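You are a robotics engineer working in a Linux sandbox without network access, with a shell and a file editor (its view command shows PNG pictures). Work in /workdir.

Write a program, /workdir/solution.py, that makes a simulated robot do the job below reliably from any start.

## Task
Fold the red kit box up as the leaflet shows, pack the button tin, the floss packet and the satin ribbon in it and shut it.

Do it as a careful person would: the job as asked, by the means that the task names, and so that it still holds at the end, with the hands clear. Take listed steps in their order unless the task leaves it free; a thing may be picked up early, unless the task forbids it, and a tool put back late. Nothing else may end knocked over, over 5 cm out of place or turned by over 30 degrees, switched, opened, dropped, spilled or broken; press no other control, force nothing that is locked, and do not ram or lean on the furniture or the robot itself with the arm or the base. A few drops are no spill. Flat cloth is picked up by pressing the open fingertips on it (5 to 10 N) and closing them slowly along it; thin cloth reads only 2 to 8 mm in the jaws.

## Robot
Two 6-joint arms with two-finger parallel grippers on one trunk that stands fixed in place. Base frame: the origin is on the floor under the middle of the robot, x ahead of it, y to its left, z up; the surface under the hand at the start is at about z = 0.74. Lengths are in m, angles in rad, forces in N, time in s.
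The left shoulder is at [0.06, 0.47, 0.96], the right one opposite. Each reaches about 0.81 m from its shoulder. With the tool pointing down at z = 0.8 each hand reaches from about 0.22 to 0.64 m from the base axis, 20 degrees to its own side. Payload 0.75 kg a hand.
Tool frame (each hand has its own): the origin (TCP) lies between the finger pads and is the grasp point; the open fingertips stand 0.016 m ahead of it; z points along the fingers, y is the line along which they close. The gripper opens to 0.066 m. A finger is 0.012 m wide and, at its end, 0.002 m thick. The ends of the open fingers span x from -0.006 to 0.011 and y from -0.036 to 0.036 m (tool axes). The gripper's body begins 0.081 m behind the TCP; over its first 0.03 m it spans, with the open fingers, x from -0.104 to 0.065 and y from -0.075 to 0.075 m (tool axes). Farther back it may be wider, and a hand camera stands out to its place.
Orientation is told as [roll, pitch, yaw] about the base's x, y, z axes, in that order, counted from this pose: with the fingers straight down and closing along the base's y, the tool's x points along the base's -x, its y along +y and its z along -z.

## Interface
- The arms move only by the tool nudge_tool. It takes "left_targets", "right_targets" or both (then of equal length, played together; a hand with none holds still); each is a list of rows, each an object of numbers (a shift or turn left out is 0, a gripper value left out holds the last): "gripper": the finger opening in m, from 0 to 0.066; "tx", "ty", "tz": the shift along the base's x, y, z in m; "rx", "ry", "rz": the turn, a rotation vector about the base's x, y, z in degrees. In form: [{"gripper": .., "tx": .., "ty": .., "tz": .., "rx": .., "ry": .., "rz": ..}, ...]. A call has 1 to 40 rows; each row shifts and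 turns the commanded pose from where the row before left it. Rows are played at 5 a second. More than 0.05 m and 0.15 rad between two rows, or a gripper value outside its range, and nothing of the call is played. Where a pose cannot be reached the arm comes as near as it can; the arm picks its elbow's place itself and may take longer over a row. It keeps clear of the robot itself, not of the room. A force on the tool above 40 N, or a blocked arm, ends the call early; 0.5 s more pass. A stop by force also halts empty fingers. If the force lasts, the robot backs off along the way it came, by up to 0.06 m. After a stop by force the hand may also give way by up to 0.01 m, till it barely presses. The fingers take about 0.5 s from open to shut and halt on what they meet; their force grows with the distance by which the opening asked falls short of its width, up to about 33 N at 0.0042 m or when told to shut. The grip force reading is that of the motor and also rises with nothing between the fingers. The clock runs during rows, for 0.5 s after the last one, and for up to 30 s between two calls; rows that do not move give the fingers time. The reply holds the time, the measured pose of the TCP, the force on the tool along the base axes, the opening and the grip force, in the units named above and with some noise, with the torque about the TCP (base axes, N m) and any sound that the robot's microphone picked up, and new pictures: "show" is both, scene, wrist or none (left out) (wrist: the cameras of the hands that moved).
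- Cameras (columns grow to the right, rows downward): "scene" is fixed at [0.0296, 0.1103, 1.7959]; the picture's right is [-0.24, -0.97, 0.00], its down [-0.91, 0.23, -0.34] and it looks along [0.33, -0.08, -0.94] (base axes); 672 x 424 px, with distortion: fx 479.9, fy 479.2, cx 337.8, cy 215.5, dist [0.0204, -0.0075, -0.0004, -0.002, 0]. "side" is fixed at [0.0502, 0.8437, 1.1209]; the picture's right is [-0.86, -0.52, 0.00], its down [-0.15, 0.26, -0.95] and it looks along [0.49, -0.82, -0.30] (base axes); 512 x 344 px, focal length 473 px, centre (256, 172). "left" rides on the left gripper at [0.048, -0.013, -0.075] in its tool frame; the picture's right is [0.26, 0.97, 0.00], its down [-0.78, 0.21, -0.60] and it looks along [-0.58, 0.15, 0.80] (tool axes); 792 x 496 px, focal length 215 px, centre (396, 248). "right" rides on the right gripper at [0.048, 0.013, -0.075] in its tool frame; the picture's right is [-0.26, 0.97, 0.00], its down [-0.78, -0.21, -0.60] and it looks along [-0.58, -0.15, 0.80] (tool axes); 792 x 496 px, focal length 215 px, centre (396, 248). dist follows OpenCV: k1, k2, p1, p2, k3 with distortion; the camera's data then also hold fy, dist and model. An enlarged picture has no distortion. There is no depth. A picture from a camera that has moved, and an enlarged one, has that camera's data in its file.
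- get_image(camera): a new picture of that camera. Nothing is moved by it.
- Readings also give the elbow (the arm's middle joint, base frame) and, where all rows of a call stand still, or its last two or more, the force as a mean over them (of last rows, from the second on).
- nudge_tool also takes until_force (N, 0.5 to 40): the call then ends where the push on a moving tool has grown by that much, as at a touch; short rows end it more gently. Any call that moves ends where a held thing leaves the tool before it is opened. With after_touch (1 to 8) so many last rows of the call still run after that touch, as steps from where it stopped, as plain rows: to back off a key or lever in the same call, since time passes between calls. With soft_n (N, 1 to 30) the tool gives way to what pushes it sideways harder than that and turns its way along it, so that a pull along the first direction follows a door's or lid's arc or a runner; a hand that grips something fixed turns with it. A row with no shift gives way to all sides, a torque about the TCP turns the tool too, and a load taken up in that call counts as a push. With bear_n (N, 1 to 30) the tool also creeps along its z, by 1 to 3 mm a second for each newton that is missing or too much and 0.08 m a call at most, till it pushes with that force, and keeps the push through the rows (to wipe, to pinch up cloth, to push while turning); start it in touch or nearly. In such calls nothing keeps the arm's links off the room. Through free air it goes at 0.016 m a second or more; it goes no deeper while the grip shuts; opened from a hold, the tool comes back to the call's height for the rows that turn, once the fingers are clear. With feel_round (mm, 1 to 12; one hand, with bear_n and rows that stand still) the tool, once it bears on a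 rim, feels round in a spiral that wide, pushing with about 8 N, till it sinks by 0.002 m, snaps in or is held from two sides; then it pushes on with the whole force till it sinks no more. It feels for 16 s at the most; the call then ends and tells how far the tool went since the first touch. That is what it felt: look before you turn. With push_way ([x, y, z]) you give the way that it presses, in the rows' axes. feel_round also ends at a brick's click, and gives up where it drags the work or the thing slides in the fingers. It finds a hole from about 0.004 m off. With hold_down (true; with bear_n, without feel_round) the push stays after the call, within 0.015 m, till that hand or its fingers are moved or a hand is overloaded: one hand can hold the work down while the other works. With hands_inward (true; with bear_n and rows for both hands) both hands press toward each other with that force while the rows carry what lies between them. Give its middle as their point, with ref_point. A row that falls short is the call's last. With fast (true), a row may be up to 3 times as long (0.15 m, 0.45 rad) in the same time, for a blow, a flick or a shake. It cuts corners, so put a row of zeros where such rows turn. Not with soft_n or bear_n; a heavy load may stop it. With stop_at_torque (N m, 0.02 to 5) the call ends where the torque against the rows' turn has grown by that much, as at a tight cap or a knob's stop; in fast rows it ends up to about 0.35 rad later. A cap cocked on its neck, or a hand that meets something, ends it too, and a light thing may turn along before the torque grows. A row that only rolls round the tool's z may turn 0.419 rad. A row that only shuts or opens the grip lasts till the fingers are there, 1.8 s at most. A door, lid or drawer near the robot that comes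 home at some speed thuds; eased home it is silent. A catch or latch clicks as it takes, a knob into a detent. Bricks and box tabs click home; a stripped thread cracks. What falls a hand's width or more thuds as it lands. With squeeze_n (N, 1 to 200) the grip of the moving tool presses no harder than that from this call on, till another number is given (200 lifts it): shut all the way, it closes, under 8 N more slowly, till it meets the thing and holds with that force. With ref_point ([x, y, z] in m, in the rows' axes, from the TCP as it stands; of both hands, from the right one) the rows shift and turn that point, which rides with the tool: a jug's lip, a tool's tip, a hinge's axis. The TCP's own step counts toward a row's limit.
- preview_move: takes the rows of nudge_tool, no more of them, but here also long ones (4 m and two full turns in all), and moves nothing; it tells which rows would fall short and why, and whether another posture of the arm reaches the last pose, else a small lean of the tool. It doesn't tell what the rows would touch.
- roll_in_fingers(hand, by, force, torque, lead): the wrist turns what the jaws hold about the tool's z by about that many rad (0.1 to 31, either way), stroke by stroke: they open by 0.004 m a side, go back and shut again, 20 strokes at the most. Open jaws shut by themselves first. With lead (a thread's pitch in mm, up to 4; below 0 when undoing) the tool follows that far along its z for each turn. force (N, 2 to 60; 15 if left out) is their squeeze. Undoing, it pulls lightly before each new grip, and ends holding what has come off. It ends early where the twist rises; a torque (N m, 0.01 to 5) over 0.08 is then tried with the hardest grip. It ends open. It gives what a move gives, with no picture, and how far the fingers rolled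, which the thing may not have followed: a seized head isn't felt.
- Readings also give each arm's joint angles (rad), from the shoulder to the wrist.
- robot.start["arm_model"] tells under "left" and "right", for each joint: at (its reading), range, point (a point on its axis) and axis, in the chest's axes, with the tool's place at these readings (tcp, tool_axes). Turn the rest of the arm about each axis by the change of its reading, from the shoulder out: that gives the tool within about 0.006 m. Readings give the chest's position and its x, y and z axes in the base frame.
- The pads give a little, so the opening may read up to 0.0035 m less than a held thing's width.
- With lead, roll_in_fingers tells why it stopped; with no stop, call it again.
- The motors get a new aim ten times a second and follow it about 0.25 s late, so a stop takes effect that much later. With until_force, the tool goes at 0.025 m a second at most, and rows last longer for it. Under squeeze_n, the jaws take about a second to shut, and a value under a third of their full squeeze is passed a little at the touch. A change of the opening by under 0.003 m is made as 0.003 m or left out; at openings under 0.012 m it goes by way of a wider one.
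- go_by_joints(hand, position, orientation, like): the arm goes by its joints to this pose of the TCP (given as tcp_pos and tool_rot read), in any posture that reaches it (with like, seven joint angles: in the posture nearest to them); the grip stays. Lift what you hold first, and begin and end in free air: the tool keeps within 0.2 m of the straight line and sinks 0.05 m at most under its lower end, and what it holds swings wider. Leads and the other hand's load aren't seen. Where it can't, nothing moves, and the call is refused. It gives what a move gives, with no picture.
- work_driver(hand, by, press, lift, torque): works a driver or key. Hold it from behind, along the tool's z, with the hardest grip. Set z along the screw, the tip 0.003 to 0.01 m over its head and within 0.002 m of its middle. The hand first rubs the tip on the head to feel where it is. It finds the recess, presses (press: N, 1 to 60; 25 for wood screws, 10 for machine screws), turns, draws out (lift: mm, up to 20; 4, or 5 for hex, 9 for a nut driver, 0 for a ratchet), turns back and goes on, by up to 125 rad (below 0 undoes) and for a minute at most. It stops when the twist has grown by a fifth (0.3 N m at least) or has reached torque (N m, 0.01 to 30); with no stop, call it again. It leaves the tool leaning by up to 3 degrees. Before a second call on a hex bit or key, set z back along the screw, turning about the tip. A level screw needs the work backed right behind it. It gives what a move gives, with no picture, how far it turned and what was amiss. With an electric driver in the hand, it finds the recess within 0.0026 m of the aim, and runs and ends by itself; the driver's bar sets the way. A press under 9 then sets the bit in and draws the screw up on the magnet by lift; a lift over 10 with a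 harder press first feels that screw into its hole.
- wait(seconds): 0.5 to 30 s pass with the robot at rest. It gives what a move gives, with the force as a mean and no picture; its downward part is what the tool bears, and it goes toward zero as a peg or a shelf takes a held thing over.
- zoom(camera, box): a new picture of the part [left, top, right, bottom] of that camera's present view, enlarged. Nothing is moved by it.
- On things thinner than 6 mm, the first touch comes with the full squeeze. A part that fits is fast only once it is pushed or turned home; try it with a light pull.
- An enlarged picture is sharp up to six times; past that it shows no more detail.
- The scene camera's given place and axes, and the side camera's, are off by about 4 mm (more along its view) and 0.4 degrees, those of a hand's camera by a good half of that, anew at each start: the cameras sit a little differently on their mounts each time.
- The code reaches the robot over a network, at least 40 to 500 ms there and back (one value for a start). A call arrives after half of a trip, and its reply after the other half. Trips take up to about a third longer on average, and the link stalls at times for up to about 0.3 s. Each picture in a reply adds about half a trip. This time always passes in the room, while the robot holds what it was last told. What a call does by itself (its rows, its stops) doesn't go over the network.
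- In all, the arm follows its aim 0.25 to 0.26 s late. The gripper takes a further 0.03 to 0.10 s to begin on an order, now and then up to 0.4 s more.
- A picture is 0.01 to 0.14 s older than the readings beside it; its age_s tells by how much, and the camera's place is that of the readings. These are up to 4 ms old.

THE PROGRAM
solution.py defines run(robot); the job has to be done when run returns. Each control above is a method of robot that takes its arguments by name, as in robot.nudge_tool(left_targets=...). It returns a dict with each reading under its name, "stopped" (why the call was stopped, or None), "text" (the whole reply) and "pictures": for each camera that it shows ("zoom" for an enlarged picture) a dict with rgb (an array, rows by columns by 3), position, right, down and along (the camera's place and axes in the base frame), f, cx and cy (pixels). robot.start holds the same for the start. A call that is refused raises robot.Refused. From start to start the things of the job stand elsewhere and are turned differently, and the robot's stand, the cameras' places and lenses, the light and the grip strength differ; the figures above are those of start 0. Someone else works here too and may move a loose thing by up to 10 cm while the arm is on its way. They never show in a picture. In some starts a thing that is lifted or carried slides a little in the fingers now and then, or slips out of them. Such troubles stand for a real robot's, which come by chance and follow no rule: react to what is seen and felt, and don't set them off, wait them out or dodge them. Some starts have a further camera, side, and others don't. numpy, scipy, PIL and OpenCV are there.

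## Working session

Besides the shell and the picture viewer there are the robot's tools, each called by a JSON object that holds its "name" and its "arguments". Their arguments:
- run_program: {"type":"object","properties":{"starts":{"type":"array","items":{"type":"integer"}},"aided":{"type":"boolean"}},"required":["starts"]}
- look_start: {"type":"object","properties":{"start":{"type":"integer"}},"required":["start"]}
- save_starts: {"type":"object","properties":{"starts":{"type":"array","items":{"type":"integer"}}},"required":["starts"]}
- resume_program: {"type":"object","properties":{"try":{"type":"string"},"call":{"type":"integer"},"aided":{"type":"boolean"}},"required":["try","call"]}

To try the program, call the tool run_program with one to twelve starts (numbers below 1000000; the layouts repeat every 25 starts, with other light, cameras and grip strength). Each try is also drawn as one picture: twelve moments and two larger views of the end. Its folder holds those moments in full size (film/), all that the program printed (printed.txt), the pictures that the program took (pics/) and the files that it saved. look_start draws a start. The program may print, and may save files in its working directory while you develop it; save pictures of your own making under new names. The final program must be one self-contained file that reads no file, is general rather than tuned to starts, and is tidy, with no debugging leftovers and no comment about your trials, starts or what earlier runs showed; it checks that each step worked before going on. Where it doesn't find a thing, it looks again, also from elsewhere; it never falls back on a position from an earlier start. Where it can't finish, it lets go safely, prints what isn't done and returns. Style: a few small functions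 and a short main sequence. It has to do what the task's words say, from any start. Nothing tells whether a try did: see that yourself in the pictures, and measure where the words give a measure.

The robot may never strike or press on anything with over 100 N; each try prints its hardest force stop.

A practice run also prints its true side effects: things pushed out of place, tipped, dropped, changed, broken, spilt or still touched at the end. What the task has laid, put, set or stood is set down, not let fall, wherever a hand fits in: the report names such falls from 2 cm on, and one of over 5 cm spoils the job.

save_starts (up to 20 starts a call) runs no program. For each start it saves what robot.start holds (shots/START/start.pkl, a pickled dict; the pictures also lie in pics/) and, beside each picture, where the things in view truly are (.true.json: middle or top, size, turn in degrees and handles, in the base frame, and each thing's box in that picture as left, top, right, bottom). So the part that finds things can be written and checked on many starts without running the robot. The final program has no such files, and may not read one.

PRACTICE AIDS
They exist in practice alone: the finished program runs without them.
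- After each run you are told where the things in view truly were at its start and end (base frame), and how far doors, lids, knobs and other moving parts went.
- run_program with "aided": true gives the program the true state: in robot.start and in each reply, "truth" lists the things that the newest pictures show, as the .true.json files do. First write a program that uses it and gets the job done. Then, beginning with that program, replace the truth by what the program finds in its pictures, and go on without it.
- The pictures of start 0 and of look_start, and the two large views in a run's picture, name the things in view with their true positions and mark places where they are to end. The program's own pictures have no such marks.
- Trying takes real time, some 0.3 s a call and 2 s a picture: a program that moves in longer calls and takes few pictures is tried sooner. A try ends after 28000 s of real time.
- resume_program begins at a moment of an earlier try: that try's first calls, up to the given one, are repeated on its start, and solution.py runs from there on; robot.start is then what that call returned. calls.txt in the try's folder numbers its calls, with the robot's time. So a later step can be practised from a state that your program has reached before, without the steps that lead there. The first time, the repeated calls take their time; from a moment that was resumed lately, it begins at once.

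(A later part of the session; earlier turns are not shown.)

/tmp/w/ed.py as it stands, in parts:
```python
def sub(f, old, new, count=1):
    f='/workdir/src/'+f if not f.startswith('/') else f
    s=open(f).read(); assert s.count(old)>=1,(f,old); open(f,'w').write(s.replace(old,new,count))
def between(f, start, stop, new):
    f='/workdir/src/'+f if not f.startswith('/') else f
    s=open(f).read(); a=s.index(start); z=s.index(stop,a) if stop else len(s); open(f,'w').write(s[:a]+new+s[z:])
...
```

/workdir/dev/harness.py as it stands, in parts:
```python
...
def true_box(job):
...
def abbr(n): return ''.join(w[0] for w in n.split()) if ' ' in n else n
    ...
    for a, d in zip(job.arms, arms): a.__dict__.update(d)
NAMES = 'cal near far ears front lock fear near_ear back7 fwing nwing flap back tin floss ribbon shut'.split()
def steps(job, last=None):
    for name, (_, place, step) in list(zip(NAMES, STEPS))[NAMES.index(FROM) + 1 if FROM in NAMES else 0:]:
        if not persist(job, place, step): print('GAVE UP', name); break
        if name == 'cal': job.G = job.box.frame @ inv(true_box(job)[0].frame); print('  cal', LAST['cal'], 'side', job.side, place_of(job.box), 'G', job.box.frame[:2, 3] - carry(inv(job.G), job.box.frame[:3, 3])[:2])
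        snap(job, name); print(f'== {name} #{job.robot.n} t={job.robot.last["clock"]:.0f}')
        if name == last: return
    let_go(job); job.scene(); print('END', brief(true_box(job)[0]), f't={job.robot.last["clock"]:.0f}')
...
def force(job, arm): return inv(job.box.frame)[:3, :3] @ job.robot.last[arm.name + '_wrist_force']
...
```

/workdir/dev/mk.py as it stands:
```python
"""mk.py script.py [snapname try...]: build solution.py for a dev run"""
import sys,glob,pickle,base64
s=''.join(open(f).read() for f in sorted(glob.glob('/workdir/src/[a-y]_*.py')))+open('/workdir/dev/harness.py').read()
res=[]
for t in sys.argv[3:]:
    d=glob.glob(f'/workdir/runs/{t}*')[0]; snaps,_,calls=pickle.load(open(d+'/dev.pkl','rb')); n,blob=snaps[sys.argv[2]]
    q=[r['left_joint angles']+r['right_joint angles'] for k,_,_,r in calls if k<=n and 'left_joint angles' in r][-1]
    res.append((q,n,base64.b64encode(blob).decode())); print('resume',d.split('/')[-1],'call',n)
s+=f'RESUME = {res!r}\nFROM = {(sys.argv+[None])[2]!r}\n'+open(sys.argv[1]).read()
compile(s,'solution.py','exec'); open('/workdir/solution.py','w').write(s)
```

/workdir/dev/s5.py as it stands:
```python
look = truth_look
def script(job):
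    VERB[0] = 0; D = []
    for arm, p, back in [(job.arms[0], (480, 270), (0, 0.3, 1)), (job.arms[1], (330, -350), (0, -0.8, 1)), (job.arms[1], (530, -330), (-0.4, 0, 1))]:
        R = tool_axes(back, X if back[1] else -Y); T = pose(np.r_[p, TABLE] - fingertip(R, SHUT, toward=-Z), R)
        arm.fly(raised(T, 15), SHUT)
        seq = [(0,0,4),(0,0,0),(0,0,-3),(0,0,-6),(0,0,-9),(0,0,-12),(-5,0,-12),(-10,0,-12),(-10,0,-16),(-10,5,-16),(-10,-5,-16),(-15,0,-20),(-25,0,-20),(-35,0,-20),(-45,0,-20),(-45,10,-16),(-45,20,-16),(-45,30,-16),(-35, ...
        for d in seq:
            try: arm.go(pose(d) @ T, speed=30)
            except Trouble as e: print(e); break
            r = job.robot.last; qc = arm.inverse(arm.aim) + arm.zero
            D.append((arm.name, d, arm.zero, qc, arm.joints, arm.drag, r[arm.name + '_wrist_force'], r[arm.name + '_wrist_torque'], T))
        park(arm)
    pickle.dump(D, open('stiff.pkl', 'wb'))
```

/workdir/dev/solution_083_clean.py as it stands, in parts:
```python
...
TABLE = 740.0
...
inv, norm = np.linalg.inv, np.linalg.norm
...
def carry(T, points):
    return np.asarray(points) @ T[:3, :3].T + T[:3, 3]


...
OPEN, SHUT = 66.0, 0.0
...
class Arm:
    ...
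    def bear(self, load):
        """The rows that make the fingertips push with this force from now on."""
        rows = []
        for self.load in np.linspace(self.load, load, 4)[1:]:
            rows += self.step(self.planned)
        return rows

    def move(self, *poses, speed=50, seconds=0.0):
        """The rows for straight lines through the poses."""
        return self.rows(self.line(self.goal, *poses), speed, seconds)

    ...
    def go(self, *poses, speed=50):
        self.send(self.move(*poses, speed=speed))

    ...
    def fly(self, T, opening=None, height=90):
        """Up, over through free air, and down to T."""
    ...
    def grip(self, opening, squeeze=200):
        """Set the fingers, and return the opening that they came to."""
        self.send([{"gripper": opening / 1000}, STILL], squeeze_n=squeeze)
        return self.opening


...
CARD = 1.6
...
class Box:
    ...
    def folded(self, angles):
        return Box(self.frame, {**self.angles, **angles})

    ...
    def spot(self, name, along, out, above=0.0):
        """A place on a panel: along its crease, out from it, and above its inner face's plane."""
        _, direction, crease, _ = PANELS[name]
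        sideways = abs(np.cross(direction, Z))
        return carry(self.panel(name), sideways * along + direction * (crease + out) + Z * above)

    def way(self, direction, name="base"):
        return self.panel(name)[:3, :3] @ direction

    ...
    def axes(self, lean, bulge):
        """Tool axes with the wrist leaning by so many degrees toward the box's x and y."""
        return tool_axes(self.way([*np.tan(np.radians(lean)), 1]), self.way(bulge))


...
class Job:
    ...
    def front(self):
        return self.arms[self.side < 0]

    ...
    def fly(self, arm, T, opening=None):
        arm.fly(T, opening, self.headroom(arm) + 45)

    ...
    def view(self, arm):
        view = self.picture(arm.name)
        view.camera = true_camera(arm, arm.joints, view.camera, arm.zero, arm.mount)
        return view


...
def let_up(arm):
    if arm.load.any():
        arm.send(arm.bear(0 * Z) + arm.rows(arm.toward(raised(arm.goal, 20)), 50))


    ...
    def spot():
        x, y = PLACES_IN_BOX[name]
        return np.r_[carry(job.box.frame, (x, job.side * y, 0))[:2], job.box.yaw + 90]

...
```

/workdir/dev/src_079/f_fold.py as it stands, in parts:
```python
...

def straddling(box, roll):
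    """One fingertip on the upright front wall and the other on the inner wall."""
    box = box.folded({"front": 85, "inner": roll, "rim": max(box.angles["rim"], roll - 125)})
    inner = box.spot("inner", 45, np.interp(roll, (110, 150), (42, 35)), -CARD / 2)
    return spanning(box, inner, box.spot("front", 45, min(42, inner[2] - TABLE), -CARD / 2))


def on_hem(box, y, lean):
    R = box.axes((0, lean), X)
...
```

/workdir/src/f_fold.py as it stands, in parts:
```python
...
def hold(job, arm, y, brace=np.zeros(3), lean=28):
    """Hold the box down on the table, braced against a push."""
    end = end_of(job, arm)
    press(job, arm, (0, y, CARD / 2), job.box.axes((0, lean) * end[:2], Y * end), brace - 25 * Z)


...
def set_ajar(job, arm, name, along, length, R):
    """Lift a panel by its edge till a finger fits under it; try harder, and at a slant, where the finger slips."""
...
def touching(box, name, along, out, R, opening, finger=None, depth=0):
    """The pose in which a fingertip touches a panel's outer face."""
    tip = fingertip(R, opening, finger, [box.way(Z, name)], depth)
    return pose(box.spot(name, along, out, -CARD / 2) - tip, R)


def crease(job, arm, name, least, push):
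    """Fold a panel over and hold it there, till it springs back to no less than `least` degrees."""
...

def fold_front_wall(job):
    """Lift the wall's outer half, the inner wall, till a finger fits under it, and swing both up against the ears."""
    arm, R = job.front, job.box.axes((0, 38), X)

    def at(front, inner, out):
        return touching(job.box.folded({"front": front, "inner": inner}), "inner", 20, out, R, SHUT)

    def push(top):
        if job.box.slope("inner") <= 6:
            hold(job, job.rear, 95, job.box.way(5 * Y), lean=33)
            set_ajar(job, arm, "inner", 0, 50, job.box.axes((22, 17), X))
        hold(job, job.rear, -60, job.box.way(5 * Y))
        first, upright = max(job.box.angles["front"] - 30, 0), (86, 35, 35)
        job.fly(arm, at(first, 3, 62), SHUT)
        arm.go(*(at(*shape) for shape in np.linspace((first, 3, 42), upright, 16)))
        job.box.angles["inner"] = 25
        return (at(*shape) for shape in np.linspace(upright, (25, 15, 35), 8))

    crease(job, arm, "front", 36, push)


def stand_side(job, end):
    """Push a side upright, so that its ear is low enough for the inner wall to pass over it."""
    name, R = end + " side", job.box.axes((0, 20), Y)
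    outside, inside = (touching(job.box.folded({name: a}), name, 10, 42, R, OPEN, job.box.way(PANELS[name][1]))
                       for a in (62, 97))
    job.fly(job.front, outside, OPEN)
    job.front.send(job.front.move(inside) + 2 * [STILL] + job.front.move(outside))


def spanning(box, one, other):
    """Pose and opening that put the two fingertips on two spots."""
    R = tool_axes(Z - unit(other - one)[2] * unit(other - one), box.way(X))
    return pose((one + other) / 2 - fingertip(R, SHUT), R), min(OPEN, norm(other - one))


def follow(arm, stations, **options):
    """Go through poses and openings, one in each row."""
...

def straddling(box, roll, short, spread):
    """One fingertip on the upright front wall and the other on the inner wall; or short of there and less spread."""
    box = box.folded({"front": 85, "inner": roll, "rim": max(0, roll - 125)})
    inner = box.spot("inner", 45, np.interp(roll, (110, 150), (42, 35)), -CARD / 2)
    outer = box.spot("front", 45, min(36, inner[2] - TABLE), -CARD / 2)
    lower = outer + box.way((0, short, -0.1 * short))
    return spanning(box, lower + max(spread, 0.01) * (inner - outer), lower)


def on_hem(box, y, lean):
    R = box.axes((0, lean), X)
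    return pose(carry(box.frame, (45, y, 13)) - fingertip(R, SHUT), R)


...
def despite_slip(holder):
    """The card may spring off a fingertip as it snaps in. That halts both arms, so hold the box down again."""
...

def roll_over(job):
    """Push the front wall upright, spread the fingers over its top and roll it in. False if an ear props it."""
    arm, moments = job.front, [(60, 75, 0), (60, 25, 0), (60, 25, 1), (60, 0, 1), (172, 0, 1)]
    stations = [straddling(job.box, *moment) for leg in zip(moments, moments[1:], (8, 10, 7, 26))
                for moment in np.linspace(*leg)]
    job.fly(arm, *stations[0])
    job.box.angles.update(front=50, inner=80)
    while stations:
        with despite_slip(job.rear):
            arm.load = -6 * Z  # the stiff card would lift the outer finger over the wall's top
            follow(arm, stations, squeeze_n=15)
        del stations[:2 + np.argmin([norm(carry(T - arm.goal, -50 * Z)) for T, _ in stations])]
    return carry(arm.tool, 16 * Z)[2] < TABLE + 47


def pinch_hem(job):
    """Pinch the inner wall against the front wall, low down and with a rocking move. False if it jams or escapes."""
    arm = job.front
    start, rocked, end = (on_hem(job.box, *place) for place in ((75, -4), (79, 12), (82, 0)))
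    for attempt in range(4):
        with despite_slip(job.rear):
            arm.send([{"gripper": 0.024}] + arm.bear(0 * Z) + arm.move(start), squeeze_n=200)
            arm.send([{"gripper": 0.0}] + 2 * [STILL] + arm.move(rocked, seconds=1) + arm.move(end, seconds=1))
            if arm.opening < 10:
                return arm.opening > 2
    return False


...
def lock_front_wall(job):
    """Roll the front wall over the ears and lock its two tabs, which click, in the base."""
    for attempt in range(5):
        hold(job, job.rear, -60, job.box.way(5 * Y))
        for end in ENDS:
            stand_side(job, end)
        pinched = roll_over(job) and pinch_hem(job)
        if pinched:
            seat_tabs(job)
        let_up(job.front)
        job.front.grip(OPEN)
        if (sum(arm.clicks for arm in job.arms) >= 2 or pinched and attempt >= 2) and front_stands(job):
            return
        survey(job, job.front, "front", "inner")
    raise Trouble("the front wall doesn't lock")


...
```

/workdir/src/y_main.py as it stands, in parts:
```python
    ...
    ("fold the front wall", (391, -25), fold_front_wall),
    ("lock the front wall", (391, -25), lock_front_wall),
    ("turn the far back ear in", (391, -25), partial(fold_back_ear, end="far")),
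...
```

```bash
cd /workdir; cp -r src dev/src_089; grep -n "front\|inner" dev/src_079/y_main.py | head; cat > /tmp/w/e3.py <<'E'
exec(open('/tmp/w/ed.py').read())
sub(F,"def stand_side(job, end):",'''def fold_inner_wall(job):
    """Bend the inner wall over with the front wall held down, which would else be forced in between the sides."""
    arm, R = job.front, job.box.axes((0, 38), X)

    def at(angle, out=32):
        return touching(job.box.folded({"inner": angle}), "inner", 20, out, R, SHUT)

    def push(top):
        set_ajar(job, arm, "inner", 0, 50, job.box.axes((22, 17), X))
        first = max(job.box.angles["inner"] - 30, 3)
        job.fly(arm, at(first, 62), SHUT)
        arm.go(*map(at, np.linspace(first, min(top, 148), 16), np.linspace(42, 32, 16)))
        return map(at, np.linspace(min(top, 148), 50, 10))

    hold_front_down(job)
    crease(job, arm, "inner", 72, push)


def on_front_wall(box, angle, out=42, along=0):
    return touching(box.folded({"front": angle}), "front", along, out, box.axes((0, 35), X), OPEN, box.way(Y))


def raise_front_wall(job, angle):
    first = np.clip(job.box.angles["front"] - 30, 3, 18)
    job.fly(job.front, on_front_wall(job.box, first, 80), OPEN)
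    job.front.go(*(on_front_wall(job.box, a) for a in np.linspace(first, angle, 12)))


def stand_front_wall(job):
    def push(top):
        set_ajar(job, job.front, "front", 0, 58, job.box.axes((0, 15), X))
        raise_front_wall(job, 86)
        return (on_front_wall(job.box, a) for a in np.linspace(86, 25, 8))

    hold(job, job.rear, -60, job.box.way(5 * Y))
    crease(job, job.front, "front", 36, push)


def stand_side(job, end):''')
sub(F,"def fold_front_wall(job):",'''def hold_front_down(job):
    hold(job, job.rear, 95, job.box.way(5 * Y), lean=33)
    job.box.angles["front"] = 0


def fold_front_wall(job):''')
sub(F,"""            hold(job, job.rear, 95, job.box.way(5 * Y), lean=33)
            set_ajar""","""            hold_front_down(job)
            set_ajar""")
between(F,"def straddling(","def on_hem(",'''def straddling(box, roll):
    """One fingertip on the upright front wall and the other on the inner wall."""
    box = box.folded({"front": 85, "inner": roll, "rim": max(0, roll - 125)})
    inner = box.spot("inner", 45, np.interp(roll, (110, 150), (42, 35)), -CARD / 2)
    return spanning(box, inner, box.spot("front", 45, min(42, inner[2] - TABLE), -CARD / 2))


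''')
between(F,"def roll_over(","def pinch_hem(",'''def roll_over(job):
    """Roll the inner wall over the ears. False if an ear props it."""
    arm = job.front
    raise_front_wall(job, 80)
    arm.go(on_front_wall(job.box, 85, along=45))
    stations = [straddling(job.box, a) for a in np.linspace(min(job.box.angles["inner"] - 12, 76), 172, 24)]
    while stations:
        with despite_slip(job.rear):
            follow(arm, stations, squeeze_n=15)
        del stations[:2 + np.argmin([norm(carry(T - arm.goal, -50 * Z)) for T, _ in stations])]
    return carry(arm.tool, 16 * Z)[2] < TABLE + 47


''')
sub(F," + arm.bear(0 * Z) + arm.move(start)"," + arm.move(start)")
sub(F,"        let_up(job.front)\n        job.front.grip(OPEN)","        job.front.grip(OPEN)")
sub(M,'''    ("lock the front wall"''','''    ("fold the inner wall", (391, -25), fold_inner_wall),
    ("stand the front wall up", (391, -25), stand_front_wall),
    ("lock the front wall"''')
sub('/workdir/dev/harness.py',"ears front lock","ears front inner stand lock")
E
python3 /tmp/w/e3.py; cat /tmp/w/s5.py | head -20; cat > dev/roll.py <<'E'
_roll_over, _pinch_hem, _hfd = roll_over, pinch_hem, hold_front_down
def angles(job):
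    job.view(job.front); t = true_box(job)[0].angles
    return ' '.join(f'{abbr(n)}={t[n]:.0f}' for n in ('front', 'rim', 'inner', 'far side', 'near side', 'far front ear', 'near front ear'))
def hold_front_down(job):
    up = job.box.angles['front'] > 10; _hfd(job)
    if up: print('  held', angles(job))
def roll_over(job):
    ok = _roll_over(job); a = job.front
    print(f"  roll ok={ok} z{carry(a.tool, 16 * Z)[2] - TABLE:.0f} Fz{force(job, a)[2]:.0f} w{a.opening:.0f}", angles(job))
    return ok
def script(job): steps(job)
E
```

```text
5:# Each step, with the place of the base (x, and y toward the front wall) at which the hands can do it.
10:    ("turn the front ears in", (375, 62), fold_front_ears),
11:    ("crease the inner wall", (391, -25), crease_inner_wall),
12:    ("crease the front wall", (391, -25), crease_front_wall),
13:    ("lock the front wall", (391, -25), lock_front_wall),
57:            survey(job, job.front, doubt=8)
62:            survey(job, job.front, doubt=12)
# offline walk through the whole sequence with perfect looks
REST={'near side':86,'far side':86,'near front ear':75,'far front ear':75,'inner':78,'near back ear':95,'far back ear':95,'near wing':92,'far wing':92,'flap':66,'front':47}
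class V: pass
job.view=lambda arm: V; job.scene=lambda: V
job.items={'button tin':np.array([358,318,24.]),'floss packet':np.array([500,450,-29.]),'satin ribbon':np.array([770,-321,0.])}
TRUE=job.items
def find_item(v,name,e=None,h=None): return job.items[name].copy() if h is None else None
def contents_show(job): return False
job.obstacles=MAP[(MAP[...,0]>610)&(abs(MAP[...,1]-100)<200)]
def bare_table(v): return (abs(MAP[...,1])<520)&(MAP[...,0]>250)
_sd=set_down
def set_down(job,arm,name,place,floor): job.items[name]=np.array(place,float); _sd(job,arm,name,place,floor)
_g=grasp
def grasp(arm,name,T):
    HELD[0]=ITEMS[name][1]; r=_g(arm,name,T); HELD[0]=1; return r
n=[0]
def lid_gap(job):
    stand_by(job,job.front,170); n[0]+=1; return [40,6,0][n[0]-1]
job.arms[0].clicks=2
QUIET[0]=True; DX,DY=map(float,sys.argv[3:5])
```

```bash
cd /workdir; grep -n "HELD" dev/check.py /tmp/w/s5.py | cut -c1-200; sed -i 's/HELD\[0\]=1;/HELD[0]=5;/' /tmp/w/s5.py; sed -i 's/^job.arms\[0\].clicks=2/job.arms[0].clicks=2; HELD[0]=5/' /tmp/w/s5.py; rm /tmp/w/c[0-9]*.txt; i=0; for s in 1 -1; do for o in "0 0" "12 12" "-12 -12"; do i=$((i+1)); python3 dev/check.py $s /tmp/w/s5.py $o > /tmp/w/c$i.txt 2>&1 & done; done; wait; grep "FAIL\|Error" /tmp/w/c[0-9]*.txt; tail -qn1 /tmp/w/c[0-9]*.txt | tr '\n' ' '; grep -c "fold_inner_wall\|push<crease" /tmp/w/c1.txt; grep -c seat_tabs /tmp/w/c1.txt; sed -i "s/def script(job): steps(job)/def script(job): steps(job, 'lock')/" dev/roll.py; python3 dev/mk.py dev/roll.py
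```

```text
dev/check.py:42:        if 'gripper' in r: self.opening=max(1000*r['gripper'],HELD[0] if len(rows)==2 else 0)
dev/check.py:60:Arm.rows=rows; Arm.send=send; QUIET=[False]; HELD=[1.0]
/tmp/w/s5.py:15:    HELD[0]=ITEMS[name][1]; r=_g(arm,name,T); HELD[0]=1; return r
clock 1247 clock 1247 clock 1248 clock 1274 clock 1274 clock 1274 37
0
```

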